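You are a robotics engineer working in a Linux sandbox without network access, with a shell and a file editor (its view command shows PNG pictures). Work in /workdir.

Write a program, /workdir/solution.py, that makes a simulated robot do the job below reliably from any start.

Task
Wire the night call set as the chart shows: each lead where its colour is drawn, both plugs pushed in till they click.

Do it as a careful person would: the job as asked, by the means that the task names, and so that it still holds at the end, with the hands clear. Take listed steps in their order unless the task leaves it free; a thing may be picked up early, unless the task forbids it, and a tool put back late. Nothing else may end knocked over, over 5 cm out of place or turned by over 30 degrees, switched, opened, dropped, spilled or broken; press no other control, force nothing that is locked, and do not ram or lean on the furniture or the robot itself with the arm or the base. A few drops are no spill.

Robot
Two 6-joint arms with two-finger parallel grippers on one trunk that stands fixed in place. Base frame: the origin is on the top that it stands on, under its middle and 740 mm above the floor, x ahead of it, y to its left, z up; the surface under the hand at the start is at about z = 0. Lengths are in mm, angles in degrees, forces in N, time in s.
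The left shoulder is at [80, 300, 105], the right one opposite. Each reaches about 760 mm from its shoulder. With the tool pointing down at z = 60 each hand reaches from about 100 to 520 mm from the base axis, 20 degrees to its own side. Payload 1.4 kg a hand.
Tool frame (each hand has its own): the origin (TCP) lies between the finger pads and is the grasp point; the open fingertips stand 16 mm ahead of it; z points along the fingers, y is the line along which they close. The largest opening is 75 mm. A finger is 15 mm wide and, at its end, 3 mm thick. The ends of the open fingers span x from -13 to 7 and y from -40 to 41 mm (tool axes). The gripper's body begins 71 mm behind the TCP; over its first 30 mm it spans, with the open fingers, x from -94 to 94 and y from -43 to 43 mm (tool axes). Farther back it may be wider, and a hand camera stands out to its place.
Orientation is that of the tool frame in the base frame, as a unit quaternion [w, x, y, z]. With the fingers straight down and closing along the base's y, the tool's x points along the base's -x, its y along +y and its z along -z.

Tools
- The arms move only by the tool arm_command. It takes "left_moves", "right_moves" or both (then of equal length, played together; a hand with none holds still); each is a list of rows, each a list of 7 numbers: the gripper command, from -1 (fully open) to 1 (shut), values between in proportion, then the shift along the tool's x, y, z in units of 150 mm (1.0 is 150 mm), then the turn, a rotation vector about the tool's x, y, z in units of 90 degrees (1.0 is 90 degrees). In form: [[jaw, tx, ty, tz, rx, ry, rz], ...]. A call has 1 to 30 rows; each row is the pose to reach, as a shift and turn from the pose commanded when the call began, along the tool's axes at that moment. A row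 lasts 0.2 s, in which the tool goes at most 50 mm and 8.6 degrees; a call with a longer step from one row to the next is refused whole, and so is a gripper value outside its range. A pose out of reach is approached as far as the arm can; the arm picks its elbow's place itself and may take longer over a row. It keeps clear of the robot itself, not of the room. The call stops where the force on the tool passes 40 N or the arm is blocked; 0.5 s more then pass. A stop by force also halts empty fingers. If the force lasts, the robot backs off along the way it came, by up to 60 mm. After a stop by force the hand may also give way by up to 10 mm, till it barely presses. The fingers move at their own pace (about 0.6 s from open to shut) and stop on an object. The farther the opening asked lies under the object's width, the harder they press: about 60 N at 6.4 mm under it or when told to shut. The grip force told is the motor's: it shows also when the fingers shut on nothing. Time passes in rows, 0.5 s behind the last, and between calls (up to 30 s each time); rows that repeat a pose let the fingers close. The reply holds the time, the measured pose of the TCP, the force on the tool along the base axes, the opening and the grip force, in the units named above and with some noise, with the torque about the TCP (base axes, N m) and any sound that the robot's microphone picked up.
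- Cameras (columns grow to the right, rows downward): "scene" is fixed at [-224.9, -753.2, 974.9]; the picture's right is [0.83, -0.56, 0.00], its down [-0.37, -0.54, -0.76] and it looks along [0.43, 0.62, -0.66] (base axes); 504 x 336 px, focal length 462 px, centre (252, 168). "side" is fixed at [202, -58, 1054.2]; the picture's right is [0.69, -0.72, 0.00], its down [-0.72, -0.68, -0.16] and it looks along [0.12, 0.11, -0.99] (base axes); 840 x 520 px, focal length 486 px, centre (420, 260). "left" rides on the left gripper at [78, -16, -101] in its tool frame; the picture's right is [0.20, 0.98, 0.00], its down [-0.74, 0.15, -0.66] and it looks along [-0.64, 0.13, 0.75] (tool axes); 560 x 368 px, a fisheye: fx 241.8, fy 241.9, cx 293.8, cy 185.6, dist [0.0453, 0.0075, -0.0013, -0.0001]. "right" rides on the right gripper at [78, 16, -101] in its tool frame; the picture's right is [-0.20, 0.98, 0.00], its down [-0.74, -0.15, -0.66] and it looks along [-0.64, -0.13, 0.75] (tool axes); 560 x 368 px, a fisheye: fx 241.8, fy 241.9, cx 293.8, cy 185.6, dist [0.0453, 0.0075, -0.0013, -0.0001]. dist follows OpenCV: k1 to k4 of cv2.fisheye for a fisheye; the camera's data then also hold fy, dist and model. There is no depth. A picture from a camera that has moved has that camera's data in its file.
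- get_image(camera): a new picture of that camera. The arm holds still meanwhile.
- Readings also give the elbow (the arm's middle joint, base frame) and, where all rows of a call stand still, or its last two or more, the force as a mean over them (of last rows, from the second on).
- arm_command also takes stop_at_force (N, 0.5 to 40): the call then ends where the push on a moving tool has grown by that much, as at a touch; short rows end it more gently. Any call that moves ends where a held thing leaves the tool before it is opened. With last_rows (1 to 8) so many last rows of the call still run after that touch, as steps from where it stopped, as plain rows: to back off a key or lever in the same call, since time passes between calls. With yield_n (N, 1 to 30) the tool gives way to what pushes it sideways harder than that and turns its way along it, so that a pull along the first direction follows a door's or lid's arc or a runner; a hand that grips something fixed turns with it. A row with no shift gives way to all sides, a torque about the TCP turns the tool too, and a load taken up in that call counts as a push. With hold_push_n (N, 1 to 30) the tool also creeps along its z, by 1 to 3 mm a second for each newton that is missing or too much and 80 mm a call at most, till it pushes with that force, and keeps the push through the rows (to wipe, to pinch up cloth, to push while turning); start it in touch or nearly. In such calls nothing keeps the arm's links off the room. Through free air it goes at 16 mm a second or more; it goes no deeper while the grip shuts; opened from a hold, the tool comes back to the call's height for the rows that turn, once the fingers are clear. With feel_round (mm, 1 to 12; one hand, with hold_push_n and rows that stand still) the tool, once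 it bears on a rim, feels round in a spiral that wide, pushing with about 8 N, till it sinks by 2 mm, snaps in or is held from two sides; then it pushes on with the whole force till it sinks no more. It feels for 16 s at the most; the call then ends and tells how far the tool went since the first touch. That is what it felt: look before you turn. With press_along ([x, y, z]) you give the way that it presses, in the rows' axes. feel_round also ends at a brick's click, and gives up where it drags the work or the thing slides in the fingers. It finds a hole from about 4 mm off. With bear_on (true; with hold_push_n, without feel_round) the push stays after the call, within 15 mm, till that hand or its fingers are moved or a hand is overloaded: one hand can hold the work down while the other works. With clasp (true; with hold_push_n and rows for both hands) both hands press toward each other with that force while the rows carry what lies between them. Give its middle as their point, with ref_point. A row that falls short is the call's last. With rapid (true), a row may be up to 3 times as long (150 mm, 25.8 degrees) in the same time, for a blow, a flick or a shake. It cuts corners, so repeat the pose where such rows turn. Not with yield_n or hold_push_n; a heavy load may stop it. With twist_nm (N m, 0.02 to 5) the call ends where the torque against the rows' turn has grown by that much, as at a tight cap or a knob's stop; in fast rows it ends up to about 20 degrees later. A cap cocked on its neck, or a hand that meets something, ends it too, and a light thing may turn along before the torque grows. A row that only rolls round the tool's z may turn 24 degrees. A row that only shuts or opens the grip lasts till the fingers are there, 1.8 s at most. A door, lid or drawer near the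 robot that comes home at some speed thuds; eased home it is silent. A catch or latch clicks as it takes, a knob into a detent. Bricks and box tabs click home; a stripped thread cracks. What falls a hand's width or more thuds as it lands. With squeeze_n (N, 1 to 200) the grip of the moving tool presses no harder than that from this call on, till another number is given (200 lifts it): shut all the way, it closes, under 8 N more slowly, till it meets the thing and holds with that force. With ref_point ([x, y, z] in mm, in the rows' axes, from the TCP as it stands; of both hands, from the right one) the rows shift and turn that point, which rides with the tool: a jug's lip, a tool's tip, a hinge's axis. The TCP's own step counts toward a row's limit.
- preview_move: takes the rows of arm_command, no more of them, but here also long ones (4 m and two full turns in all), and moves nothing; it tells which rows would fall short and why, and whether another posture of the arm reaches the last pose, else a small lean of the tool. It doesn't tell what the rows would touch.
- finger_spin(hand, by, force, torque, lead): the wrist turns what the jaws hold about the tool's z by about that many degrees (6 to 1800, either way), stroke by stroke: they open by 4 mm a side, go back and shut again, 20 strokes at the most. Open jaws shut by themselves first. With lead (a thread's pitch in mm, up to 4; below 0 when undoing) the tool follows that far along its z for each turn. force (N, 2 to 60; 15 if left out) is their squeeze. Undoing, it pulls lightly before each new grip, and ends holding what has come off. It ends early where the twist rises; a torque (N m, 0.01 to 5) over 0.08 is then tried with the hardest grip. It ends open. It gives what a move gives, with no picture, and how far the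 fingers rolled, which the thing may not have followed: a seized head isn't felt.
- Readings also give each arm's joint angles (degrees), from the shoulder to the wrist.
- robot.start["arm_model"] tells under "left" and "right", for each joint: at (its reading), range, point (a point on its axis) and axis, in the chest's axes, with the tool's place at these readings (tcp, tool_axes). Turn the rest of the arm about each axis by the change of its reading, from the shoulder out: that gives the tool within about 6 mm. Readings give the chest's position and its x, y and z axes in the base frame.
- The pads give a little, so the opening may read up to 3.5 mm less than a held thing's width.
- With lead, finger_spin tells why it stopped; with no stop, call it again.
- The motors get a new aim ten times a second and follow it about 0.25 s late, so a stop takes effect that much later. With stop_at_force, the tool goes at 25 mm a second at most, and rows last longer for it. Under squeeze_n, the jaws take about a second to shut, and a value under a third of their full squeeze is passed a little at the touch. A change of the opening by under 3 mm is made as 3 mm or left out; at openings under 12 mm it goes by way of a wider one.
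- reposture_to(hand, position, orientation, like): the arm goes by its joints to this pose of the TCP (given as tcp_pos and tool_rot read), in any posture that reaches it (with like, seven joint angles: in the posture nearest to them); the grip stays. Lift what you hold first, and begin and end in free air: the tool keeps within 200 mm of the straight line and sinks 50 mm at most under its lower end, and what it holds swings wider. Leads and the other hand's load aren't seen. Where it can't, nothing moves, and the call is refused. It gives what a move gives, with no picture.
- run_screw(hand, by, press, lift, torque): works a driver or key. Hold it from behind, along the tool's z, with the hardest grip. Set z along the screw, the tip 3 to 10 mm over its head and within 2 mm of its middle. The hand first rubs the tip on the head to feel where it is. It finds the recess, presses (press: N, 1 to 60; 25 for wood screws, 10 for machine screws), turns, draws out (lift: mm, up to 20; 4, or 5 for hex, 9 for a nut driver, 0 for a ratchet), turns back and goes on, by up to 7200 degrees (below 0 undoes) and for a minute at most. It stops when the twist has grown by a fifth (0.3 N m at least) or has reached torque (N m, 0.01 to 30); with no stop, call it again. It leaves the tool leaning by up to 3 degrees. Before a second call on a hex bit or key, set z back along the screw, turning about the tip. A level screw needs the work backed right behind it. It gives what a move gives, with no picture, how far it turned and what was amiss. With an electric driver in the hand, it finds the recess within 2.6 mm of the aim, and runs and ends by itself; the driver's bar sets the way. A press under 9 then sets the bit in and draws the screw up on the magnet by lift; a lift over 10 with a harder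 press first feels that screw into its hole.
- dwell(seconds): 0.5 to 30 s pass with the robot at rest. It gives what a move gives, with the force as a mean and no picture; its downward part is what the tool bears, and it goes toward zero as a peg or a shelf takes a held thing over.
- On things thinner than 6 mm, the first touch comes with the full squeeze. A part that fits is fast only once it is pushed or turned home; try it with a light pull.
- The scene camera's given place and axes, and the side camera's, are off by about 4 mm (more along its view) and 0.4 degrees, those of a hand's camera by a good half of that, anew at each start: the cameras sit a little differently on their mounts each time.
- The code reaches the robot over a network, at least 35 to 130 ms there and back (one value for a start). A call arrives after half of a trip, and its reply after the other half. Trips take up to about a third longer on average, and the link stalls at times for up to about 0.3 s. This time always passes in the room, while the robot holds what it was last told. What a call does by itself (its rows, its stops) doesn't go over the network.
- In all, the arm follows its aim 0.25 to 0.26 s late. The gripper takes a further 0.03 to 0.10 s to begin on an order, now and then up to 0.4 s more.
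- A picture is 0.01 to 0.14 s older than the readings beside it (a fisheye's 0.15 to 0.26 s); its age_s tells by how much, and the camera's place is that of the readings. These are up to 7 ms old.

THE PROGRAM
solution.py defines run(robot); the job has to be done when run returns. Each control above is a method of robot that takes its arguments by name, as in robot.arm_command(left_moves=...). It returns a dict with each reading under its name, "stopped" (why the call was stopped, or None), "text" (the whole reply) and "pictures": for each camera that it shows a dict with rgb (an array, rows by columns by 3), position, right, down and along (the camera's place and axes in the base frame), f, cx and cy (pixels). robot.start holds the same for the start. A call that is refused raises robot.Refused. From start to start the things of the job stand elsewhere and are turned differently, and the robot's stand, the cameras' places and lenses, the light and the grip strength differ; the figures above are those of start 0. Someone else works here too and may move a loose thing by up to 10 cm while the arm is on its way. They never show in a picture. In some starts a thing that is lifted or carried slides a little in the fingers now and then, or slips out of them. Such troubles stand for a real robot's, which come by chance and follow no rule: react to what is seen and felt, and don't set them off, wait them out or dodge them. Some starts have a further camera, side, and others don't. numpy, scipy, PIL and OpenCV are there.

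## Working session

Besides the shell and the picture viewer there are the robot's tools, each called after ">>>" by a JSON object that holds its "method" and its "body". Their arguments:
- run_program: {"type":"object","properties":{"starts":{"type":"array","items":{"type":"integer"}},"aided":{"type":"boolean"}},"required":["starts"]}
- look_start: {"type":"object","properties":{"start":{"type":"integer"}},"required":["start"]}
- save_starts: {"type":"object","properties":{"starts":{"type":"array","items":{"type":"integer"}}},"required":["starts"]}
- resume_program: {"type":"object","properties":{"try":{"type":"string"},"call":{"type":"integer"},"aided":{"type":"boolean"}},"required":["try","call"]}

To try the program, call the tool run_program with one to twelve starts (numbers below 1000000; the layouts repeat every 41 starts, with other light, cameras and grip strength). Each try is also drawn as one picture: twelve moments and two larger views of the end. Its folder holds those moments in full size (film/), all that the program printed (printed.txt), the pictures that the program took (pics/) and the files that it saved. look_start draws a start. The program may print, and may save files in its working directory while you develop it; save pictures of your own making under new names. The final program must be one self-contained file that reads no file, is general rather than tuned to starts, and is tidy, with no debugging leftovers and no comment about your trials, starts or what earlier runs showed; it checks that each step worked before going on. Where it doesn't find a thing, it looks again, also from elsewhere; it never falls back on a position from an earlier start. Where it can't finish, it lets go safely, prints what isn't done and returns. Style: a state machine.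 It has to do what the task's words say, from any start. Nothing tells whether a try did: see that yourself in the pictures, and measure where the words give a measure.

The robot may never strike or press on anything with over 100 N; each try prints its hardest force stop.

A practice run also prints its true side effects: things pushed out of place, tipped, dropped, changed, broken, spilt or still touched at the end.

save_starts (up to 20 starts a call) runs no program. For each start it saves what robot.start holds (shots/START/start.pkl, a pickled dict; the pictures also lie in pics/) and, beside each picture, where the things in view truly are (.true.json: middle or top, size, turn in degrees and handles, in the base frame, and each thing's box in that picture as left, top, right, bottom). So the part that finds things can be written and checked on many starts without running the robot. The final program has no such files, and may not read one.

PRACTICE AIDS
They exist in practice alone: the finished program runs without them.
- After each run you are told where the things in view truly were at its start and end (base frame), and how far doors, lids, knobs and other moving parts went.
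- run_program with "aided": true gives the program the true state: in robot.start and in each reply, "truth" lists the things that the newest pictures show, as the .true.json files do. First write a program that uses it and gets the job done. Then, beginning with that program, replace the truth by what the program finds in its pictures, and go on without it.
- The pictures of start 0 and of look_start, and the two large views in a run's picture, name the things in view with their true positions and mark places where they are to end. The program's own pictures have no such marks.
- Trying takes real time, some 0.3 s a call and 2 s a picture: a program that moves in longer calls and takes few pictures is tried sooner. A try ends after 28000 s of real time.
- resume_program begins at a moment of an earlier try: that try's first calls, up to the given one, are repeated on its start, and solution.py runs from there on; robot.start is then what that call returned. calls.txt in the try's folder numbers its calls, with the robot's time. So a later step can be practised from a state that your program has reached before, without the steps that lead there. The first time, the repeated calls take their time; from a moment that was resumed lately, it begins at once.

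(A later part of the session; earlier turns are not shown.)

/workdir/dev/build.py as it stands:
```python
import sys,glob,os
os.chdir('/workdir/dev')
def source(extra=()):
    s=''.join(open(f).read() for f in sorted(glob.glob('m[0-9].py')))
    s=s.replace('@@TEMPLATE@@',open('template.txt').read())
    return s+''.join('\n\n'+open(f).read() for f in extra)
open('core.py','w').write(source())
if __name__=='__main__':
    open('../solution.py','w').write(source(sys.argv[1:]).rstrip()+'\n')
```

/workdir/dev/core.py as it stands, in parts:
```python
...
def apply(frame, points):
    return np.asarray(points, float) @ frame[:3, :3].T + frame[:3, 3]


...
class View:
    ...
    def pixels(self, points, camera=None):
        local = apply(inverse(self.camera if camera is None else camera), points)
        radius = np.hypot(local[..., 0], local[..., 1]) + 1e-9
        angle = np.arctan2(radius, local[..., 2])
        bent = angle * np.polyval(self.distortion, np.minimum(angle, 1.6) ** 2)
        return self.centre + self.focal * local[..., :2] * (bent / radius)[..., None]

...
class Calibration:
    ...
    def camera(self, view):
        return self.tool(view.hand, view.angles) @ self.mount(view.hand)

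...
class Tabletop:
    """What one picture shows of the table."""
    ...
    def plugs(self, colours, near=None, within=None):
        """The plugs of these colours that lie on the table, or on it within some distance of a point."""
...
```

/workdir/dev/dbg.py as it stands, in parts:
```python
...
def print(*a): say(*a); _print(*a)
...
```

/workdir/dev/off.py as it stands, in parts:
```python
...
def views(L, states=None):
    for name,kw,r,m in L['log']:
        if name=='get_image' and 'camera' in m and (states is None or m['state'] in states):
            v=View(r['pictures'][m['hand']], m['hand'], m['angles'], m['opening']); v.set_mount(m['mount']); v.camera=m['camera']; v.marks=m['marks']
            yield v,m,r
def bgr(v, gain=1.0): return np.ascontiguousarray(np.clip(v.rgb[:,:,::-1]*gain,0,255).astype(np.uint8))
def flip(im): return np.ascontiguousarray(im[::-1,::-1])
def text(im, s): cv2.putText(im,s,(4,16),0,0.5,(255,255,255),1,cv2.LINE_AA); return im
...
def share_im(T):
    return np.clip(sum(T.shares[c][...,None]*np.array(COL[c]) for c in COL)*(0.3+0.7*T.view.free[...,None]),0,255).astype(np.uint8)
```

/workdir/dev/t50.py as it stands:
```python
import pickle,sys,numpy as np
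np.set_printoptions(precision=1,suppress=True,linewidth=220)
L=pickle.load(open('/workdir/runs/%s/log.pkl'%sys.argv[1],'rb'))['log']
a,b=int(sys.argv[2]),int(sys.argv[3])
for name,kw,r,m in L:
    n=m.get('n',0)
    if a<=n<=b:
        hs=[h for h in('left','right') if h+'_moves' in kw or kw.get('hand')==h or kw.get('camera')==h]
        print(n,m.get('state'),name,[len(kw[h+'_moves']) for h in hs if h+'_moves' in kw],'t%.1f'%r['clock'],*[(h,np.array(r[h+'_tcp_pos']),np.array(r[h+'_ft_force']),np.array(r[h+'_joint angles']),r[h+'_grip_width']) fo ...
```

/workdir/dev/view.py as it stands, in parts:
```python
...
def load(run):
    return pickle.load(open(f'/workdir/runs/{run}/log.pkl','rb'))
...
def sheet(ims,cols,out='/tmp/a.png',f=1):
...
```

```bash
cd /workdir/dev; cat sh.py tl.py t29.py | head -120; cat m1.py m2.py | head -360
```

```text
import sys
from off import *
L=load(sys.argv[1]); ns=[int(a) for a in sys.argv[2:]]
sheet([text(flip(bgr(v,1.15)),'#%d %s'%(m['n'],m['state'])) for v,m,r in views(L) if m['n'] in ns],3)
import sys
from off import *
def surveys(L):
    ns=sorted(L['snaps']); out={n:[] for n in ns}
    for v,m,r in views(L,['survey']):
        out[max(n for n in ns if n<m['n'])].append(v)
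    return out
def mosaic(V, s=0.56, x0=20, x1=-380, y0=690, y1=-420, z=4):
    xs,ys=np.arange(x0,x1,-1/s),np.arange(y0,y1,-1/s)
    P=np.stack(np.broadcast_arrays(xs[:,None],ys[None],float(z)),-1); best=np.full(P.shape[:2],np.inf); im=np.zeros(P.shape,np.float32)
    for v in V:
        px=v.pixels(P); d=np.where(v.sample(v.free,px)>.9,np.linalg.norm(P-v.camera[:3,3],axis=-1),np.inf)
        g=170/np.median(v.rgb[v.free>0][:,0]); k=d<best; im[k]=v.sample(v.rgb,px)[k]*g; best=np.minimum(best,d)
    return np.ascontiguousarray(np.clip(im[...,::-1],0,255).astype(np.uint8))
if __name__=='__main__':
    L=load(sys.argv[1]); S=surveys(L); sel=[int(a) for a in sys.argv[2:]]
    sheet([text(mosaic(V),'#%d'%n) for n,V in S.items() if V and (not sel or sel[0]<=n<=sel[1])],3)
import sys,time
from off import *
from tl import surveys, mosaic
WIRING=('black','blue','blue','black','green','red','red','green','yellow','yellow')
def job_at(L,n,V):
    class R: start=L['log'][0][2]
    job=Job(R); snap=L['snaps'][n]
    job.rig.calibration.__dict__.update(snap['cal'])
    for name,kw,r,m in L['log']:
        if m.get('n',0)>n and 'set' in m and m['marks']: job.rig.calibration.state[:6]=to_twist(m['set']); break
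    job.filled=set(snap['filled']); job.wiring=WIRING
    for v in V:
        if v.marks: job.scene.add(Tabletop(v))
    seen=distinct([p for t in job.scene.tabletops for p in t.plugs(filter(job.missing,KINDS))])
    job.plugs=[p for c in KINDS for p in [p for p in seen if p.colour==c][:job.missing(c)]]
    for p in job.plugs: p.course=Course(job.scene,p)
    return job
def desc(e):
    at = lambda f: '' if f is None else '(%d,%d,%d)' % (*f[:2, 3], round(yaw_of(f)))
    return '%s %s%s behind %d turned %d way %.0f -> %s other %s' % (e.hand, e.plug.colour, at(e.plug.frame), e.behind, e.turned, e.in_the_way(), at(e.spot) or 'SOCKET %d' % e.socket, at(e.other_spot))
def draw(job,V,e,s=0.8):
    im=mosaic(V,s,x1=-350,y1=-600); px=lambda p:(int((690-p[1])*s),int((20-p[0])*s))
    for p in job.plugs:
        for q in p.course.points[7:]: cv2.circle(im,px(q),1,(255,255,255),-1)
        for c,u in p.course.under.items():
            for b in u: cv2.circle(im,px(p.course.frame(b)[:3,3]),2,(255,0,255),-1)
    if e:
        cv2.circle(im,px(e.frame()[:3,3]),10,(255,255,255),1)
        for f,c in ((e.spot,(255,255,0)),(e.other_spot,(255,128,0))):
            if f is not None: cv2.arrowedLine(im,px(apply(f,[-30,0,0])),px(apply(f,[20,0,0])),c,2)
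    return im
if __name__=='__main__':
    ims=[]
    for arg in sys.argv[1:]:
      run,*sel=arg.split(','); L=load(run); S=surveys(L)
      for n,V in S.items():
        if not V or (sel and str(n) not in sel): continue
        t=time.process_time(); job=job_at(L,n,V)
        if len(job.filled)==10: continue
        t1=time.process_time(); P=Planner(job)
        e=P.reseating(); print(run,'#',n,sorted(job.filled),' '.join('%s%s(%d,%d,%d)' % (p.colour[:3], ' LR'[P.side(p)], *p.position[:2], p.yaw) for p in job.plugs), 'RESEAT' if e else '')
        print('    ',{c:P.lying_on(c) for c in KINDS if P.lying_on(c)})
        e=P.choose(); print('    %.1f+%.1fs'%(t1-t,time.process_time()-t1), e and desc(e))
        ims.append(text(draw(job,V,e),run+' #%d'%n))
      del L,S
    sheet(ims,2)
# ---------------------------------------------------------------------------------------------------- the arms

class Chain:
    """The kinematics of one arm in the base frame, by the angles that its six motors read."""
    JOINTS = [0, 1, 3, 4, 5, 6]

    def __init__(self, start, hand):
        model = start["arm_model"][hand]
        chest = pose(np.array(start["chest axes"]).T, start["chest position"])
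        self.home = np.array(model["at"])[self.JOINTS]
        self.limits = np.array(model["range"])[self.JOINTS]
        self.points = apply(chest, np.array(model["point"])[self.JOINTS])
        self.axes = unit(np.array(model["axis"])[self.JOINTS] @ chest[:3, :3].T)
        self.tool = chest @ pose(nearest_rotation(np.array(model["tool_axes"]).T), model["tcp"])

    def forward(self, angles):
        """The tool's pose, and the joints' axes and a point on each."""
        frame, axes, points = np.eye(4), np.empty((6, 3)), np.empty((6, 3))
        for i, turn in enumerate(np.radians(angles - self.home)):
            axes[i], points[i] = frame[:3, :3] @ self.axes[i], apply(frame, self.points[i])
            rotation = cv2.Rodrigues(self.axes[i] * turn)[0]
            frame = frame @ pose(rotation, self.points[i] - rotation @ self.points[i])
        return frame @ self.tool, axes, points

    def tool_at(self, angles):
        return self.forward(angles)[0]

    def jacobian(self, angles, point=(0, 0, 0)):
        """How a point of the tool shifts and the tool turns for each degree of each joint."""
        frame, axes, points = self.forward(angles)
        return np.vstack([np.radians(np.cross(axes, apply(frame, point) - points)).T, axes.T])

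    def solve(self, goal, seed):
        """The angles that give the pose, or None."""
        angles = np.array(seed, float)
        for _ in range(25):
            frame, axes, points = self.forward(angles)
            miss = np.r_[goal[:3, 3] - frame[:3, 3], np.degrees(cv2.Rodrigues(goal[:3, :3] @ frame[:3, :3].T)[0][:, 0])]
            if np.abs(miss).max() < 0.01:
                return angles
            jacobian = np.vstack([np.radians(np.cross(axes, frame[:3, 3] - points)).T, axes.T])
            step = np.linalg.solve(jacobian.T @ jacobian + 1e-4 * np.eye(6), jacobian.T @ miss)
            angles += step * min(1.0, 25 / np.abs(step).max())
        return None

    def margin(self, angles):
        """How far the nearest joint is from its limit."""
        return min((angles - self.limits[:, 0]).min(), (self.limits[:, 1] - angles).min())


# ---------------------------------------------------------------------------------------------------- pictures

# One finger (tool axes, y outward from its pad) and the gripper's body, as the corners of convex shapes.
FINGER = np.array([[6, 0, 16], [6, 3, 16], [-6, 0, 16], [-6, 3, 16], [7, 0, -66], [7, 26, -40], [7, 24, -66],
                   [-45, 0, -28], [-45, 12, -30], [-70, 0, -45], [-70, 24, -66]], float)
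FINGERTIP = np.array([[6, 0, 16], [6, 2.4, 16], [-6.3, 0, 16], [-6.3, 2.4, 16], [6.4, 0, -10], [6.4, 7, -10],
                      [-25, 0, -10], [-25, 7.8, -10]])
BODY = np.array([[x, y, z] for x in (-94, 10) for y in (-46, 46) for z in (-130, -62)], float)


def camera_pose(picture):
    axes = np.stack([picture["right"], picture["down"], picture["along"]], axis=1)
    return pose(nearest_rotation(axes), picture["position"])


class View:
    """A picture of a hand's fisheye camera.  Calibration.locate gives it its pose."""

    def __init__(self, picture, hand, angles, opening):
        self.hand, self.angles, self.opening = hand, angles, opening
        self.rgb = np.asarray(picture["rgb"]).astype(np.float32)
        self.gray = self.rgb.mean(axis=2)
        self.focal = np.array([picture["f"], picture["fy"]])
        self.centre = np.array([picture["cx"], picture["cy"]])
        self.distortion = np.r_[np.asarray(picture["dist"])[::-1], 1.0]
        self.camera = self.mount = self.free = self.lit = None
        self.marks = 0

    def pixels(self, points, camera=None):
        local = apply(inverse(self.camera if camera is None else camera), points)
        radius = np.hypot(local[..., 0], local[..., 1]) + 1e-9
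        angle = np.arctan2(radius, local[..., 2])
        bent = angle * np.polyval(self.distortion, np.minimum(angle, 1.6) ** 2)
        return self.centre + self.focal * local[..., :2] * (bent / radius)[..., None]

    def tool(self):
        return self.camera @ inverse(self.mount)

    def rays(self, pixels):
        """Unit directions through pixels."""
        flat = (np.asarray(pixels, float) - self.centre) / self.focal
        bent = np.linalg.norm(flat, axis=-1) + 1e-9
        angle = bent
        for _ in range(6):
            angle = bent / np.polyval(self.distortion, angle ** 2)
        local = np.concatenate([flat * (np.sin(angle) / bent)[..., None], np.cos(angle)[..., None]], axis=-1)
        return local @ self.camera[:3, :3].T

    def on_level(self, pixels, height):
        rays = self.rays(pixels)
        return self.camera[:3, 3] + rays * ((height - self.camera[2, 3]) / np.minimum(rays[..., 2:], -1e-3))

    @staticmethod
    def sample(image, pixels):
        return cv2.remap(image, np.asarray(pixels, np.float32), None, cv2.INTER_LINEAR)

    def shape_mask(self, corners, camera=None):
        """The pixels that a convex shape covers."""
        share = np.linspace(0, 1, 5)[:, None, None, None]
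        points = (corners[:, None] * share + corners[None] * (1 - share)).reshape(-1, 3)
        mask = np.zeros(self.gray.shape, np.uint8)
        outline = cv2.convexHull(np.round(self.pixels(points, camera) * 8).astype(np.int32))
        return cv2.fillConvexPoly(mask, outline, 1, shift=3)

    def finger(self, shape, side):
        return (shape + [0, self.opening / 2, 0]) * [1, side, 1]

    def fingertips(self, mount):
        """Points of the two open fingers (tool axes) and the pixels that show them, where these stand out clearly."""
        points, pixels = [], []
        for side in (1, -1):
            point = self.finger(np.array([6.0, 1.5, 12]), side)
            expected = self.pixels(point, mount)
            column, row = np.round(expected).astype(int)
            outline = (self.pixels(self.finger(FINGERTIP, side), mount) - [column - 12, row - 12]) * 8 + 3.5
            shape = cv2.fillConvexPoly(np.full((200, 200), 255, np.uint8), cv2.convexHull(np.round(outline).astype(np.int32)), 0)
            shape = cv2.GaussianBlur(cv2.resize(shape, (25, 25), interpolation=cv2.INTER_AREA).astype(np.float32), (0, 0), 0.8)
            seen = self.gray[row - 24:row + 25, column - 24:column + 25]
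            score = cv2.matchTemplate(seen, shape, cv2.TM_CCOEFF_NORMED)
            j, i = np.add(np.unravel_index(score[1:-1, 1:-1].argmax(), (23, 23)), 1)
            if score[j, i] > 0.94:
                points.append(point)
                pixels.append(expected + [i - 12 + parabola_peak(*score[j, i - 1:i + 2]),
                                          j - 12 + parabola_peak(*score[j - 1:j + 2, i])])
        return np.array(points), np.array(pixels)

    def set_mount(self, mount):
        """Given the camera's pose on the tool, mark the pixels that show neither the gripper nor the lens's rim."""
        self.mount = mount
        rows, columns = np.indices(self.gray.shape)
        self.lit = np.hypot(columns - self.centre[0], rows - self.centre[1]) < 282
        hidden = self.shape_mask(BODY, mount)
        for side in (1, -1):
            hidden |= self.shape_mask(self.finger(FINGER, side), mount)
        self.gripper = hidden > 0
        self.free = (self.lit & (cv2.dilate(hidden, np.ones((7, 7), np.uint8)) == 0)).astype(np.float32)


def parabola_peak(before, at, after):
    return 0.5 * (before - after) / min(before - 2 * at + after, -1e-9)


class Fronts:
    """Finds the print on the units' fronts in a picture."""
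    SCALE = 2
    BANDS = ((2, 15), (16, 29), (28, 48))

    def __init__(self):
        cells = np.frombuffer(zlib.decompress(base64.b64decode(PRINT)), np.uint8).reshape(PRINT_SHAPE)
        self.coarse = cv2.GaussianBlur(1 - cells.astype(np.float32) / 7, (0, 0), 1.0)
        rows, columns = np.indices((PRINT_SHAPE[0] * self.SCALE, PRINT_SHAPE[1] * self.SCALE), np.float32) / self.SCALE
        fine = cv2.remap(1 - cells.astype(np.float32) / 7, columns, rows, cv2.INTER_CUBIC, None, cv2.BORDER_REPLICATE)
        self.fine = cv2.GaussianBlur(fine, (0, 0), 0.5 * self.SCALE)
        self.patches = []
        for top, bottom in self.BANDS:
            inked = np.flatnonzero(cells[top + 2:bottom - 1].max(axis=0) > 1)
            for run in np.split(inked, np.flatnonzero(np.diff(inked) > 5) + 1):
                cuts = np.linspace(run[0] - 2, run[-1] + 2, 2 + (run[-1] - run[0]) // 23).round().astype(int)
                self.patches += [(top, bottom, left, right) for left, right in zip(cuts, cuts[1:])]

    @staticmethod
    def point(row, column):
        row, column = np.broadcast_arrays(row, column)
        return np.stack([0.0 * row, PRINT_CORNER[0] - column, PRINT_CORNER[1] - row], axis=-1)

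    def match(self, view, camera, reach):
        """Points of the fronts and the pixels that show them, each within reach (mm) of where camera puts it."""
        points, pixels, scale = [], [], self.SCALE
        for top, bottom, left, right in self.patches:
            middle = self.point((top + bottom) / 2, (left + right) / 2)
            probe = view.pixels(middle + [[0, 0, 0], [0, 1, 0], [0, 0, 1]], camera)
            if np.linalg.svd(probe[1:] - probe[0])[1][1] < 0.42 or middle[0] < camera[0, 3]:
                continue
            rows = np.arange((top - reach) * scale, (bottom + reach) * scale + 1) / scale
            columns = np.arange((left - reach) * scale, (right + reach) * scale + 1) / scale
            grid = view.pixels(self.point(rows[:, None], columns[None]), camera)
            free = view.sample(view.free, grid)
            if free.mean() < 0.4:
                continue
            patch = self.fine[top * scale:bottom * scale + 1, left * scale:right * scale + 1]
            seen = cv2.GaussianBlur(view.sample(view.gray, grid), (0, 0), 0.4 * scale)
            score = cv2.matchTemplate(seen, patch, cv2.TM_CCOEFF_NORMED)
            j, i = np.unravel_index(score.argmax(), score.shape)
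            inside = 0 < j < score.shape[0] - 1 and 0 < i < score.shape[1] - 1
            if not inside or score[j, i] < 0.7 or free[j:j + patch.shape[0], i:i + patch.shape[1]].min() < 0.5:
                continue
            down = (j + parabola_peak(*score[j - 1:j + 2, i])) / scale - reach
            across = (i + parabola_peak(*score[j, i - 1:i + 2])) / scale - reach
            points.append(middle)
            pixels.append(view.pixels(middle - [0, across, down], camera))
        return np.array(points).reshape(-1, 3), np.array(pixels).reshape(-1, 2)

    def guesses(self, view, camera):
        """Matches like those of match, for when the set's place isn't known yet: the likeliest places of its units."""
        found = []
        for distance in range(-70, 71, 14):
            ys, zs = camera[1, 3] + np.arange(300, -300, -1.0), np.arange(130, -20, -1.0)
            plane = np.stack(np.broadcast_arrays(float(distance), ys[None], zs[:, None]), axis=-1)
            grid = view.pixels(plane, camera)
            seen = cv2.GaussianBlur(view.sample(view.gray, grid), (0, 0), 1.0)
            for middle in (315, 210, 96, 8, -105, -210, -315):
                left = PRINT_CORNER[0] - middle - 38
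                score = cv2.matchTemplate(seen, self.coarse[:, left:left + 77], cv2.TM_CCOEFF_NORMED)
                j, i = np.unravel_index(score.argmax(), score.shape)
                rows, columns = np.array([8, 8, 38, 38]), np.array([8, 68, 8, 68])
                found.append((score[j, i], self.point(rows, left + columns), grid[j + rows, i + columns]))
        return [guess[1:] for guess in sorted(found, key=lambda guess: -guess[0])[:12]]


class Calibration:
    """A Kalman filter for the place of the set and for what the arms' readings are off by.

    Its state: the set's pose in the base frame, and for each arm its joints' offsets, their play, and the shift of
    the camera on its mount.  Every picture that shows the units' fronts corrects it.
    """
    PLAY = np.array([0.5, 0.4, 0.4, 0.6, 0.4, 0.4])
    PIXEL_NOISE = 0.25

    def __init__(self, start, chains):
        self.chains, self.fronts = chains, Fronts()
        self.state = np.r_[480.0, np.zeros(41)]
        arm = np.r_[1.5, 1.5, 1.5, 2.5, 2.5, 2.5, self.PLAY, 2.0, 2.0, 2.0, 0.25, 0.25, 0.25]
        self.spread = np.diag(np.r_[80, 200, 0.5, 0.1, 0.1, 10, arm, arm] ** 2)
        self.nominal = {hand: inverse(chains[hand].tool) @ camera_pose(start["pictures"][hand]) for hand in HANDS}
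        self.last_angles = {hand: chains[hand].home for hand in HANDS}

    @staticmethod
    def part(hand, name):
        first = 6 + 18 * HANDS.index(hand) + {"offset": 0, "play": 6, "mount": 12}[name]
        return slice(first, first + 6)

    def set_pose(self):
        """The set's frame in the base frame."""
        return from_twist(self.state[:6])

    def error(self, hand):
        return self.state[self.part(hand, "offset")] + self.state[self.part(hand, "play")]

    def mount(self, hand):
        return self.nominal[hand] @ from_twist(self.state[self.part(hand, "mount")])

    def tool(self, hand, angles):
        """Where the tool truly is at these readings."""
        return inverse(self.set_pose()) @ self.chains[hand].tool_at(angles + self.error(hand))

    def angles_for(self, hand, goal, seed):
        """The readings at which the tool truly is at goal, or None."""
        angles = self.chains[hand].solve(self.set_pose() @ goal, seed + self.error(hand))
        return None if angles is None else angles - self.error(hand)

    def camera(self, view):
        return self.tool(view.hand, view.angles) @ self.mount(view.hand)

    def correct(self, predict, measured, noise, columns):
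        """An iterated, robust Kalman step.  Returns the state's new spread and each measurement's miss."""
        before, jacobian = self.state.copy(), np.zeros((measured.size, self.state.size))
        for step in range(7):
            predicted = predict()
            if step in (0, 1, 3):
                for column in columns:
                    self.state[column] += 1e-3
                    jacobian[:, column] = (predict() - predicted).ravel() / 1e-3
                    self.state[column] -= 1e-3
            miss = np.linalg.norm(measured - predicted, axis=1)
            scale = max(1.5 * noise, 1.5 * np.median(miss))
            variance = np.repeat(noise ** 2 * (1 + (miss / scale) ** 2) ** 2, measured.shape[1])
            gain = np.linalg.solve(jacobian @ self.spread @ jacobian.T + np.diag(variance), jacobian @ self.spread).T
            self.state = before + gain @ ((measured - predicted).ravel() + jacobian @ (self.state - before))
        spread = self.spread - gain @ jacobian @ self.spread
        return (spread + spread.T) / 2, np.linalg.norm(measured - predict(), axis=1)

    def fit(self, view, points, pixels, noise):
        first = self.part(view.hand, "offset").start
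        return self.correct(lambda: view.pixels(points, self.camera(view)), pixels, noise,
                            [*range(6), *range(first, first + 18)])

    def learn_mount(self, view):
        """Correct the camera's place on the hand by where it sees the open fingers."""
        points, pixels = view.fingertips(self.mount(view.hand))
        if len(points):
            part = self.part(view.hand, "mount")
            self.spread, _ = self.correct(lambda: view.pixels(points, self.mount(view.hand)), pixels, 0.4,
                                          range(part.start, part.stop))

    def loosen(self, hand, angles):
        """The joints' play and give change as the arm moves."""
        keep = np.ones(self.state.size)
        part = self.part(hand, "play")
        keep[part] = 0.93 * np.exp(-np.abs(angles - self.last_angles[hand]).mean() / 25)
        self.state *= keep
        self.spread *= np.outer(keep, keep)
        self.spread[part, part] += np.diag((1 - keep[part] ** 2) * self.PLAY ** 2)
        self.last_angles[hand] = angles

    def track(self, view, reaches):
        """Correct the state by matches sought within each of the reaches in turn.  Returns how many fit, and the spread."""
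        before = self.state.copy()
        for reach in reaches:
            points, pixels = self.fronts.match(view, self.camera(view), reach)
            if len(points) < 4:
                return 0, None
            self.state = before.copy()
            spread, miss = self.fit(view, points, pixels, self.PIXEL_NOISE)
        return int((miss < 0.8).sum()), spread

    def locate(self, view, search=False):
        """Give the view its pose, and learn from it.  With search, the set is sought in the whole picture."""
        if view.opening > 74:
            self.learn_mount(view)
        view.set_mount(self.mount(view.hand))
        self.loosen(view.hand, view.angles)
        before = self.state.copy()
        best = (0, before, self.spread)
        if search:
            attempts = [(guess, (7, 4, 2), 10) for guess in self.fronts.guesses(view, self.camera(view))]
        else:
            attempts = [(None, (5, 2), 5), (None, (12, 5, 2), 6)]
        for guess, reaches, fewest in attempts:
            self.state = before.copy()
            if guess is not None:
                self.fit(view, *guess, 1.5)
            count, spread = self.track(view, reaches)
            if count > best[0] and count >= fewest:
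                best = (count, self.state.copy(), spread)
            if best[0] >= 10 and not search:
                break
        view.marks, self.state, self.spread = best
        view.camera, view.mount = self.camera(view), self.mount(view.hand)
```

```bash
cd /workdir/dev; sed -i "s/'t%.1f'%r\['clock'\],\*\[(h,np.array/'t%.1f'%r.get('clock',0),*[] if 'clock' not in r else [(h,np.array/; s/r\['stopped'\] or ''/r.get('stopped') or ''/" t50.py; python3 t50.py 023_start16 274 305 | sed 's/array//g' | cut -c1-230; python3 t50.py 023_start2 484 495 | sed 's/array//g' | cut -c1-230
```

```text
274 survey get_image [] t0.0 
275 approach arm_command [12, 12] t408.7 ('left', ([347.1, 473.1,  81. ]), ([ 1.6, -1.4,  2.4]), ([-32. ,  -7. ,   0. , 125.6,  26. ,  86.9,  -4.8]), 0.0) ('right', ([ 330.9, -447.2,  160.4]), ([-3.5,  2.1, -3.6]), ([-26.4,  10.3,
276 approach get_image [] t0.0 
277 reach_down arm_command [4] t410.6 ('left', ([347.7, 477.9,  39.3]), ([ 0.5, -1.7,  2.6]), ([-32.5,  -3.5,   0. , 133. ,  14.2,  87.1,  -5.2]), 0.0) 
278 reach_down arm_command [2] t411.8 ('left', ([347.5, 477.9,  38.1]), ([ 0.5, -0.9,  2.1]), ([-32.5,  -3.4,   0. , 133.3,  13.7,  87.1,  -5.4]), 24.1) 
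279 reach_down arm_command [4] t413.2 ('left', ([348. , 477.4,  22.6]), ([-2.3, -0.2,  4.5]), ([-32.2,  -1.6,   0. , 135.5,   9.6,  87.4,  -5.2]), 24.1) 
280 reach_down get_image [] t0.0 
281 grip arm_command [2] t414.6 ('left', ([348.3, 477. ,  22.6]), ([-0.3, -0.3,  2.3]), ([-32.2,  -1.6,   0. , 135.5,   9.6,  87.3,  -5.1]), 10.8) 
282 grip get_image [] t0.0 
283 lift arm_command [3] t416.0 ('left', ([347.8, 475.9,  54.8]), ([-1. ,  1. , -3.7]), ([-32.1,  -5.2,   0. , 130.8,  18.1,  87.3,  -5. ]), 10.8) 
284 lift arm_command [4] t417.4 ('left', ([322.4, 463.4, 134.1]), ([ 0.7, -1.5, -4.4]), ([-32.4, -15.4,   0. , 120.4,  38.6,  87.9,  -4.5]), 10.8) 
285 lift arm_command [5] t419.0 ('left', ([272.7, 434.1, 226.7]), ([ 0.5, -0.1, -3.6]), ([-32.5, -24.3,   0. , 104.7,  62.9,  88.8,  -2.7]), 10.8) 
286 lift arm_command [4] t420.4 ('left', ([241.3, 454.7, 307. ]), ([ 1.2, -2.3, -1.9]), ([-40.5, -24.6,   0. ,  87.7,  72.4,  89.5,  -2. ]), 10.8) 
287 lift arm_command [3] t421.6 ('left', ([261.7, 478.9, 358.5]), ([-0.5, -3. , -5.7]), ([-41.7, -18.9,   0. ,  75.5,  70.9,  89.1,  -2.5]), 10.8) 
288 lift arm_command [3] t422.7 ('left', ([283.3, 504.8, 411.1]), ([-0.7, -2.2, -7.7]), ([-42.5, -11.7,   0. ,  61.6,  69.5,  89.4,  -2.2]), 10.8) 
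289 lift arm_command [3] t423.9 ('left', ([302.6, 509.2, 469.5]), ([-2.3, -1.4, -8.2]), ([-40.5,  -6.3,   0. ,  47.8,  67.9,  90. ,  -1.9]), 10.8) 
290 lift arm_command [3] t425.1 ('left', ([321.7, 512. , 524.5]), ([-0.2,  0.7,  0.1]), ([-38.9,   2.7,   0. ,  28.3,  68.9,  89.5,  -2.3]), 10.8) 
291 set_down arm_command [12] t428.2 ('left', ([395.8, 681.8, 521.7]), ([-1.3, -2.5, -3.1]), ([-48.6,  16.3,   0. ,  40.2,  28.2,  89.4,  -2.8]), 10.8) 
292 set_down arm_command [21] t433.1 ('left', ([291.5, 589.8, 193.7]), ([2.8, 3.8, 2.9]), ([-52.7,  -0.7,   0. ,  94.2,  50.6,  84.6,  -9.4]), 10.8) 
293 lay_down arm_command [5] t434.7 ('left', ([355.4, 592.3, 106.2]), ([-0.7, -0.1,  2.8]), ([-47. ,   9.2,   0. , 103.4,  32.3,  79.7, -17.1]), 10.8) 
294 lay_down arm_command [4] t436.1 ('left', ([386.1, 605.5,  39.1]), ([-1.3, -0.3,  0.9]), ([-45.7,  19.9,   0. , 105.5,  20. ,  77.9, -19.8]), 10.8) 
295 lay_down arm_command [2] t437.0 ('left', ([386.2, 608. ,  35.6]), ([-0.2, -0.8,  1.9]), ([-46. ,  20.6,   0. , 105.5,  19.4,  77.6, -20.3]), 10.8) 
296 lay_down arm_command [3] t438.4 ('left', ([388.3, 608.2,  26.4]), ([ 0.9, -0.6,  0.4]), ([-45.9,  21.4,   0. , 107. ,  16.4,  77.4, -20. ]), 10.8) stopped in row 3 (left hand): the force on the tool passed its limit at 40 N (t
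297 lay_down reposture_to [] t439.2 ('left', ([388.3, 608.2,  26.3]), ([ 0.4,  0.3, -0.1]), ([-45.9,  21.4,   0. , 107. ,  16.4,  77.4, -19.9]), 10.8) 
298 recover arm_command [3] t440.4 ('left', ([379.6, 609.2,  25.7]), ([5.1, 4.2, 0.1]), ([-47. ,  20.1,   0. , 109. ,  15.4,  76.7, -20.8]), 10.8) 
299 lay_down arm_command [4] t441.8 ('left', ([349.4, 535.4,  63.4]), ([2.5, 3.1, 0. ]), ([-41.2,   2. ,   0. , 121.7,  20.4,  82.1, -12.7]), 10.8) 
300 lay_down arm_command [5] t443.4 ('left', ([319.9, 460.3, 103.2]), ([3.8, 2.9, 1.5]), ([-32.4, -16. ,   0. , 128.1,  31.2,  87.2,  -5.1]), 10.8) 
301 lay_down arm_command [4] t444.8 ('left', ([349.8, 476.9,  38.4]), ([-0.4,  0.8,  1.9]), ([-32. ,  -3.3,   0. , 133.1,  13.6,  87.5,  -4.8]), 10.8) 
302 lay_down arm_command [2] t445.7 ('left', ([349.2, 476. ,  33.5]), ([-0.9,  0.7,  1.6]), ([-32. ,  -2.7,   0. , 133.7,  12.8,  87.4,  -5. ]), 10.8) 
303 lay_down arm_command [3] t446.9 ('left', ([348.5, 478.1,  22.9]), ([ 0.2, -0.3,  3.1]), ([-32.3,  -1.5,   0. , 135.4,   9.6,  87.3,  -5.4]), 10.8) 
304 release arm_command [2] t448.1 ('left', ([347.4, 479.6,  22.8]), ([-1.7, -0.9,  3.6]), ([-32.3,  -1.5,   0. , 135.4,   9.6,  87.9,  -5.5]), 24.8) 
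305 release arm_command [4] t449.5 ('left', ([341.4, 475. ,  56.8]), ([-0.2,  0.4, -3.5]), ([-32.2,  -6.7,   0. , 131.6,  18.8,  87.9,  -5.4]), 24.8) 
484 survey get_image [] t0.0 
485 approach arm_command [11, 11] t681.7 ('left', ([331.5, 441.3, 167.4]), ([-3.3, -2.1, -2.3]), ([-26. ,  12.7,   0. ,  80. ,  82.4,  86.7, -23.5]), 20.2) ('right', ([ 274.3, -182. ,   82.4]), ([-0.9,  1.9,  2.5]), ([ 33.7, -28.3
486 approach get_image [] t0.0 
487 reach_down arm_command [4] t683.6 ('right', ([ 277.9, -181.3,   40.3]), ([-1.2,  1.5,  2.6]), ([ 33.1, -25.1,   0. , 147.9,  22.5, 100.6,  15. ]), 0.0) 
488 reach_down arm_command [2] t684.9 ('right', ([ 277.7, -181.5,   37.9]), ([0.6, 1.4, 1.6]), ([ 33.1, -25. ,   0. , 148.4,  21.9, 100.6,  15. ]), 24.1) 
489 reach_down arm_command [4] t686.3 ('right', ([ 276.9, -181. ,   23.6]), ([-2.4, -1.6,  6.9]), ([ 33.6, -23.6,   0. , 151.3,  17.5, 101.1,  15.1]), 23.8) 
490 reach_down get_image [] t0.0 
491 grip arm_command [2] t687.5 ('right', ([ 279.7, -179.4,   24.6]), ([ 2.1,  1.5, -0.5]), ([ 33.5, -23.5,   0. , 151.4,  16.5, 101. ,  15.2]), 10.9) stopped in row 2 (right hand): the force on the tool passed its limit at 40 N (
492 grip reposture_to [] t688.6 ('right', ([ 279.9, -179.6,   24.6]), ([0. , 0.7, 0.7]), ([ 33.5, -23.5,   0. , 151.4,  16.4, 101. ,  15.2]), 10.9) 
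493 grip arm_command [2] t689.6 ('right', ([ 279.9, -179.6,   24.6]), ([-0.4,  0.3, -0.5]), ([ 33.5, -23.5,   0. , 151.4,  16.4, 101. ,  15.2]), 10.9) 
494 grip get_image [] t0.0 
495 lift arm_command [3] t691.1 ('right', ([ 280. , -179.8,   56.6]), ([ 0.8,  0.7, -2.1]), ([ 33.4, -26.7,   0. , 145.4,  25.7, 101. ,  15.1]), 10.9) 
```

```bash
cd /workdir/runs; ls 023_start16; grep -i -h -r "hardest" --include=*.txt . | sort | uniq -c | sort -rn | head -20; cat 023_start16/printed.txt | tail -5
```

```text
calls.txt
film
film.png
log.pkl
pics
printed.txt
solution.py
trace.txt
trouble in lay_down: stopped in row 3 (left hand): the force on the tool passed its limit at 40 N (the readings are from after the stop); the commanded pose is now the measured one
All five leads are wired as the chart shows.
FILLED [0, 1, 2, 3, 4, 5, 6, 7, 8, 9] troubles 1 rounds 19
```

```bash
cd /workdir/dev; cat off.py; python3 sh.py 023_start8 60 64 66 290 292 294
```

```text
import build; from core import *; from view import load, sheet
np.set_printoptions(precision=2, suppress=True, linewidth=220)
def views(L, states=None):
    for name,kw,r,m in L['log']:
        if name=='get_image' and 'camera' in m and (states is None or m['state'] in states):
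            v=View(r['pictures'][m['hand']], m['hand'], m['angles'], m['opening']); v.set_mount(m['mount']); v.camera=m['camera']; v.marks=m['marks']
            yield v,m,r
def bgr(v, gain=1.0): return np.ascontiguousarray(np.clip(v.rgb[:,:,::-1]*gain,0,255).astype(np.uint8))
def flip(im): return np.ascontiguousarray(im[::-1,::-1])
def text(im, s): cv2.putText(im,s,(4,16),0,0.5,(255,255,255),1,cv2.LINE_AA); return im
def crop_held(v, held, colour, Z=5, half=(34,46), gain=1.4, extra=()):
    k=KINDS[colour]; c=np.round(v.pixels(np.array([-4.,0,16]), v.mount)).astype(int)
    x0,y0=c[0]-half[0],c[1]-half[1]
    im=cv2.resize(bgr(v,gain)[y0:y0+2*half[1],x0:x0+2*half[0]],None,fx=Z,fy=Z,interpolation=cv2.INTER_CUBIC)
    for H,col in ((held,(255,255,255)),)+tuple(extra):
      if H is not None:
        for rings in (k.grip,k.boot,k.rings((k.half,2.5),(k.tip,2.5))):
            cv2.polylines(im,[cv2.convexHull(((v.pixels(apply(H,rings),v.mount)+.5-[x0,y0])*Z).astype(np.int32))],True,col,1)
    return flip(im)
COL=dict(black=(255,255,255),blue=(255,80,0),green=(0,220,0),red=(0,0,255),yellow=(0,230,230))
def share_im(T):
    return np.clip(sum(T.shares[c][...,None]*np.array(COL[c]) for c in COL)*(0.3+0.7*T.view.free[...,None]),0,255).astype(np.uint8)
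```

View /tmp/a.png

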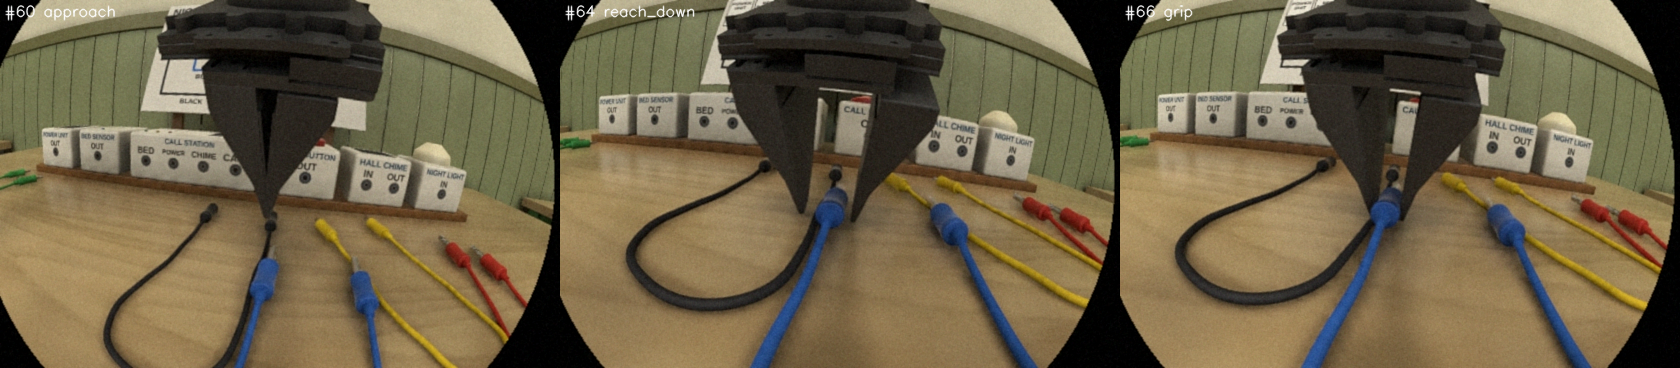

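```bash
cd /workdir/dev; cat > t51.py <<'E'
import sys
from off import *
L=load(sys.argv[1]); ns=[int(a) for a in sys.argv[5:]]; P=np.array([float(sys.argv[2]),float(sys.argv[3]),6]); colour=sys.argv[4]
ims=[]
for v,m,r in views(L):
    if m['n'] in ns or (len(ns)==2 and ns[0]<=m['n']<=ns[1]):
        c=v.pixels(P[None])[0]; d=np.linalg.norm(P-v.camera[:3,3])
        if not(40<c[0]<520 and 30<c[1]<338) or d>400: continue
        T=Tabletop(v); h=int(45*v.focal[0]/d); x0,y0=max(0,int(c[0])-h),max(0,int(c[1])-h); Z=300/(2*h)
        S=T.plugs([colour],P,40)
        for src in (bgr(v,1.3),share_im(T)):
            im=np.zeros((2*h,2*h,3),np.uint8); cr=src[y0:y0+2*h,x0:x0+2*h]; im[:cr.shape[0],:cr.shape[1]]=cr
            im=cv2.resize(im,(300,300),interpolation=cv2.INTER_CUBIC)
            for s in S:
                for rings in (s.kind.grip,s.kind.boot):
                    cv2.polylines(im,[cv2.convexHull(((v.pixels(apply(s.frame,rings))+.5-[x0,y0])*Z).astype(np.int32))],True,(255,0,255),1)
            ims.append(text(flip(im),'#%d d%d '%(m['n'],d)+' '.join('%d f%.2f'%(s.yaw,s.fit) for s in S)))
sheet(ims,6)
E
python3 t51.py 023_start8 -143 220 black 274 293
```

```text
(no output)
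```

View /tmp/a.png

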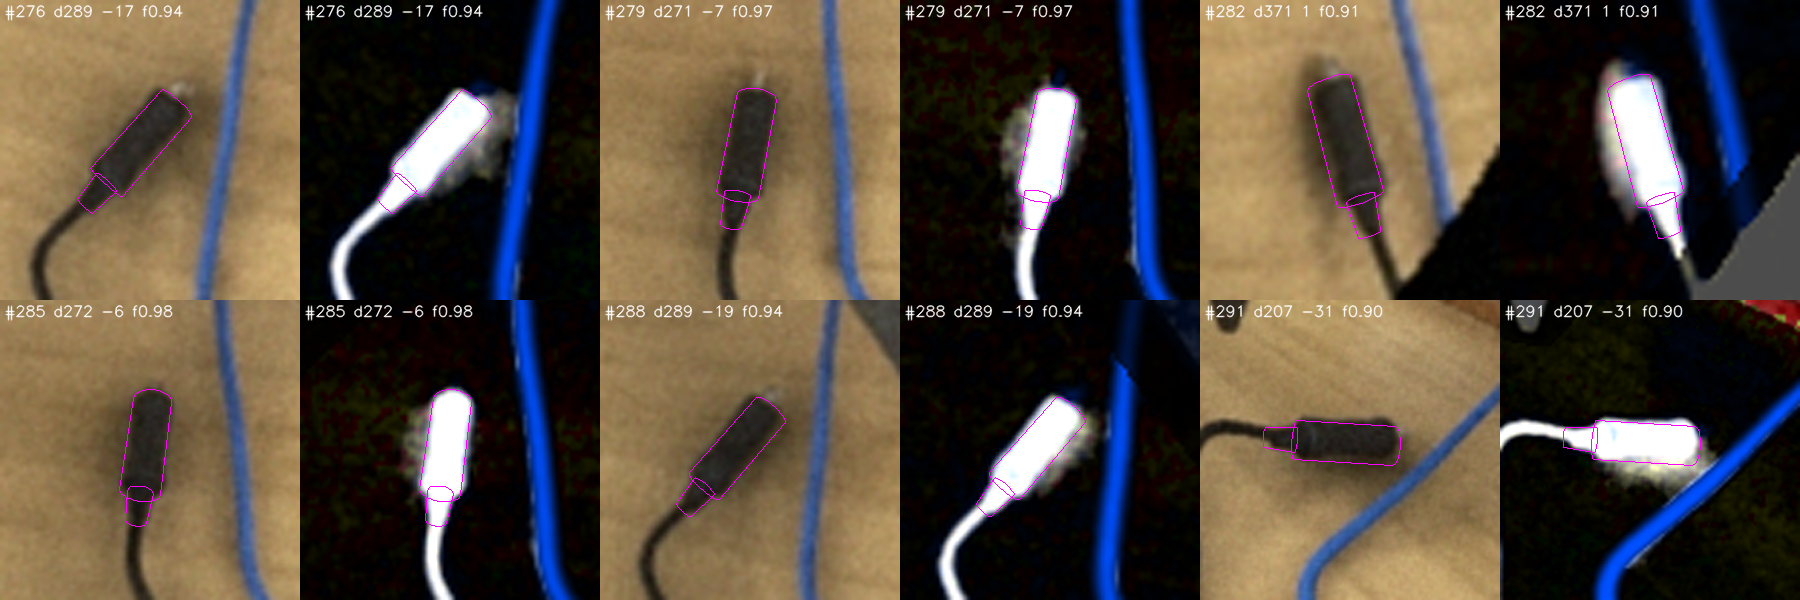

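```bash
cd /workdir/dev; python3 t50.py 023_start8 287 297 | sed 's/array//g' | cut -c1-330; python3 - <<'E'
import pickle,numpy as np
L=pickle.load(open('/workdir/runs/023_start8/log.pkl','rb'))['log']
for name,kw,r,m in L:
    if m.get('n')==292: print(np.round(kw['left_moves'],2)); print(r['text'])
print(L[0][2]['arm_model']['left'])
E
grep -l "meet the robot" /workdir/runs/*/trace.txt; grep -h "meet the robot" /workdir/runs/0[12]*/trace.txt | cut -c1-200 | sort | uniq -c; grep -l preview_move *.py old/* 2>/dev/null
```

```text
287 survey arm_command [9, 9] t402.2 ('left', ([220.2, 201.4, 123.6]), ([-2.8,  1.8, -2. ]), ([ 23.5,  -6. ,   0. , 111.8,  78.2,  85.6,  18.5]), 19.9) ('right', ([ 221.8, -213. ,  124.4]), ([2.9, 2.3, 2.2]), ([ 22.9,  -3. ,   0. , 109.6,  81.8,  89.8,  22.4]), 20.4) 
288 survey get_image [] t0.0 
289 survey get_image [] t0.0 
290 approach arm_command [14, 14] t409.2 ('left', ([216.7, 295.7,  78.2]), ([ 2. , -1.2,  3. ]), ([ 20. , -40.4,   0. , 142.9,  60.7, 119.9,  60.3]), 0.0) ('right', ([ 281.4, -448.2,  166. ]), ([-3.6,  2.5, -2.3]), ([-29.5,   3.4,   0. ,  91.2,  80.9,  89.4, -29.6]), 20.4) 
291 approach get_image [] t0.0 
292 approach arm_command [17, 17] t412.7 ('left', ([237.9, 310. , 101.3]), ([ 1.2, -2.3,  2.2]), ([  4.1, -47.3,   0. , 142.4,  50.2, 101.7,  14.9]), 0.0) ('right', ([ 277.2, -446.5,  164.6]), ([ 3. , -1.5,  1.6]), ([-29.8,   2.9,   0. ,  92.1,  81.1,  89. , -30.2]), 20.4) 
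293 approach reposture_to [] t413.5 ('left', ([237.9, 309.9, 101.3]), ([ 0.6, -0.1,  0.7]), ([  4.2, -47.3,   0. , 142.4,  50.2, 101.8,  14.9]), 0.0) 
294 approach reposture_to [] t414.3 ('right', ([ 277.4, -446.5,  164.5]), ([0. , 0.8, 0.8]), ([-29.7,   3. ,   0. ,  92. ,  81.1,  89. , -30.2]), 20.4) 
295 release arm_command [2] t415.4 ('left', ([237.9, 309.7, 101.3]), ([ 0. , -0.1, -0.3]), ([  4.2, -47.3,   0. , 142.4,  50.2, 101.8,  14.9]), 24.0) 
296 release arm_command [4] t416.8 ('left', ([230.4, 308. , 136.3]), ([-0.3,  2.5, -2.2]), ([  5.6, -46.7,   0. , 134. ,  58.6, 102.6,  16.2]), 24.0) 
297 survey arm_command [9, 9] t419.2 ('left', ([279.8, 205.8, 166.4]), ([-3.6,  2. , -3.1]), ([ 21.2,  -6.1,   0. , 100. ,  76.5,  91.6,  17.1]), 19.9) ('right', ([ 276.3, -397.8,  164.8]), ([ 3.7, -1.9,  2.4]), ([-20.5,  -2.3,   0. ,  97.3,  80.4,  90. , -21. ]), 20.4) 
[[ 1.   -0.09 -0.01 -0.12 -0.01  0.    0.  ]
 [ 1.   -0.1  -0.01 -0.09  0.04  0.    0.06]
 [ 1.   -0.13 -0.02 -0.08  0.08 -0.    0.12]
 [ 1.   -0.16 -0.03 -0.06  0.11 -0.01  0.18]
 [ 1.   -0.19 -0.03 -0.04  0.15 -0.02  0.23]
 [ 1.   -0.23 -0.04 -0.03  0.19 -0.02  0.29]
 [ 1.   -0.25 -0.05  0.01  0.22 -0.02  0.35]
 [ 1.   -0.32 -0.08 -0.01  0.26 -0.03  0.41]
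 [ 1.   -0.35 -0.08  0.01  0.29 -0.04  0.47]
 [ 1.   -0.38 -0.09  0.03  0.33 -0.04  0.52]
 [ 1.   -0.39 -0.09  0.05  0.36 -0.04  0.58]
 [ 1.   -0.41 -0.1   0.07  0.4  -0.04  0.64]
 [ 1.   -0.44 -0.11  0.09  0.44 -0.04  0.7 ]
 [ 1.   -0.47 -0.12  0.11  0.47 -0.04  0.75]
 [ 1.   -0.39 -0.11  0.21  0.47 -0.04  0.75]
 [ 1.   -0.37 -0.11  0.24  0.47 -0.04  0.75]
 [ 1.   -0.37 -0.11  0.24  0.47 -0.04  0.75]]
clock: 412.7
left_tcp_pos: [237.9, 310.0, 101.3]
left_tool_rot: [0.309, -0.119, 0.942, 0.047]
left_ft_force: [1.2, -2.3, 2.2]
left_ft_torque: [0.05, 0.06, 0.08]
left_grip_width: 0.0
left_grasp_force: 45.6
left_joint angles: [4.1, -47.3, 0.0, 142.4, 50.2, 101.7, 14.9]
left_elbow: [-114.2, 311.9, 283.9]
left hand out of reach, approached as far as the arm can: row 7 (row 7: the arm would meet the robot's body; short by 6.0 mm and 7.0 degrees)
right_tcp_pos: [277.2, -446.5, 164.6]
right_tool_rot: [0.034, -0.004, 0.999, -0.01]
right_ft_force: [3.0, -1.5, 1.6]
right_ft_torque: [-0.06, -0.02, 0.01]
right_grip_width: 20.4
right_grasp_force: 0.1
right_joint angles: [-29.8, 2.9, 0.0, 92.1, 81.1, 89.0, -30.2]
right_elbow: [89.1, -317.0, 368.8]
left joints allow a turn about the tool's z of: [0.0, -120.0]
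right joints allow a turn about the tool's z of: [160.0, -90.0]
chest position: [-0.1, -0.1, 105.0]
chest axes: [[1.0, 0.0, 0.0], [0.0, 1.0, 0.0], [0.0, 0.0, 1.0]]
{'at': [0.49, 24.81, 0.0, 75.31, 79.99, 89.61, 0.55], 'range': [[-148.0, 173.0], [-88.0, 118.0], [0.0, 0.0], [2.0, 175.0], [-88.0, 88.0], [2.0, 178.0], [-118.0, 118.0]], 'point': [[60.0, 300.0, -40.9], [80.0, 299.8, 0.0], [80.0, 299.8, 0.0], [190.8, 298.9, 239.7], [442.5, 296.7, 255.7], [481.9, 296.4, 181.6], [442.3, 296.5, 146.4]], 'axis': [[0.0, 0.0, -1.0], [0.0086, 1.0, 0.0], [0.0, 0.0, 0.0], [0.0086, 1.0, 0.0], [0.0086, 1.0, 0.0], [1.0, -0.0086, -0.0019], [0.002, 0.0068, 1.0]], 'slides': [False, False, False, False, False, False, False], 'tcp': [398.0, 295.5, 15.5], 'tool_axes': [[-1.0, -0.0011, 0.002], [-0.0011, 1.0, -0.0068], [-0.002, -0.0068, -1.0]]}
/workdir/runs/023_start8/trace.txt
      1 trouble in approach: left hand out of reach, approached as far as the arm can: row 7 (row 7: the arm would meet the robot's body; short by 5.0 mm and 5.0 degrees)
      2 trouble in approach: left hand out of reach, approached as far as the arm can: row 7 (row 7: the arm would meet the robot's body; short by 6.0 mm and 7.0 degrees)
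e10.py
```

```bash
cd /workdir/runs; grep -h -o "out of reach.*" */trace.txt */printed.txt */calls.txt 2>/dev/null | cut -c1-260 | sort | uniq -c | sort -rn | head -20; ls; head -5 023_start8/calls.txt
```

```text
     14 out of reach
      4 out of reach, approached as far as the arm can: row 7 (row 7: the arm would meet the robot's body; short by 6.0 mm and 7.0 degrees)
      2 out of reach, approached as far as the arm can: row 7 (row 7: the arm would meet the robot's body; short by 5.0 mm and 5.0 degrees)
003_start0
004_start0
005_start0
006_start0
007_start0
008_start0
009_start0
010_start0
011_start0
012_start0
013_start0
014_start1
014_start2
014_start3
015_start0
016_start1
017_start10
017_start16
017_start17
018_start16
018_start17
019_start0
020_start0
021_start13
021_start16
021_start17
021_start2
021_start5
021_start8
022_start0
022_start13
022_start16
023_start13
023_start16
023_start17
023_start2
023_start5
023_start8
1 2.2 s reposture_to
2 2.9 s reposture_to
3 5.3 s arm_command
4 5.4 s get_image
5 6.4 s get_image
```

```bash
cd /workdir/dev; python3 tl.py 023_start16 0 640
```

```text
(no output)
```

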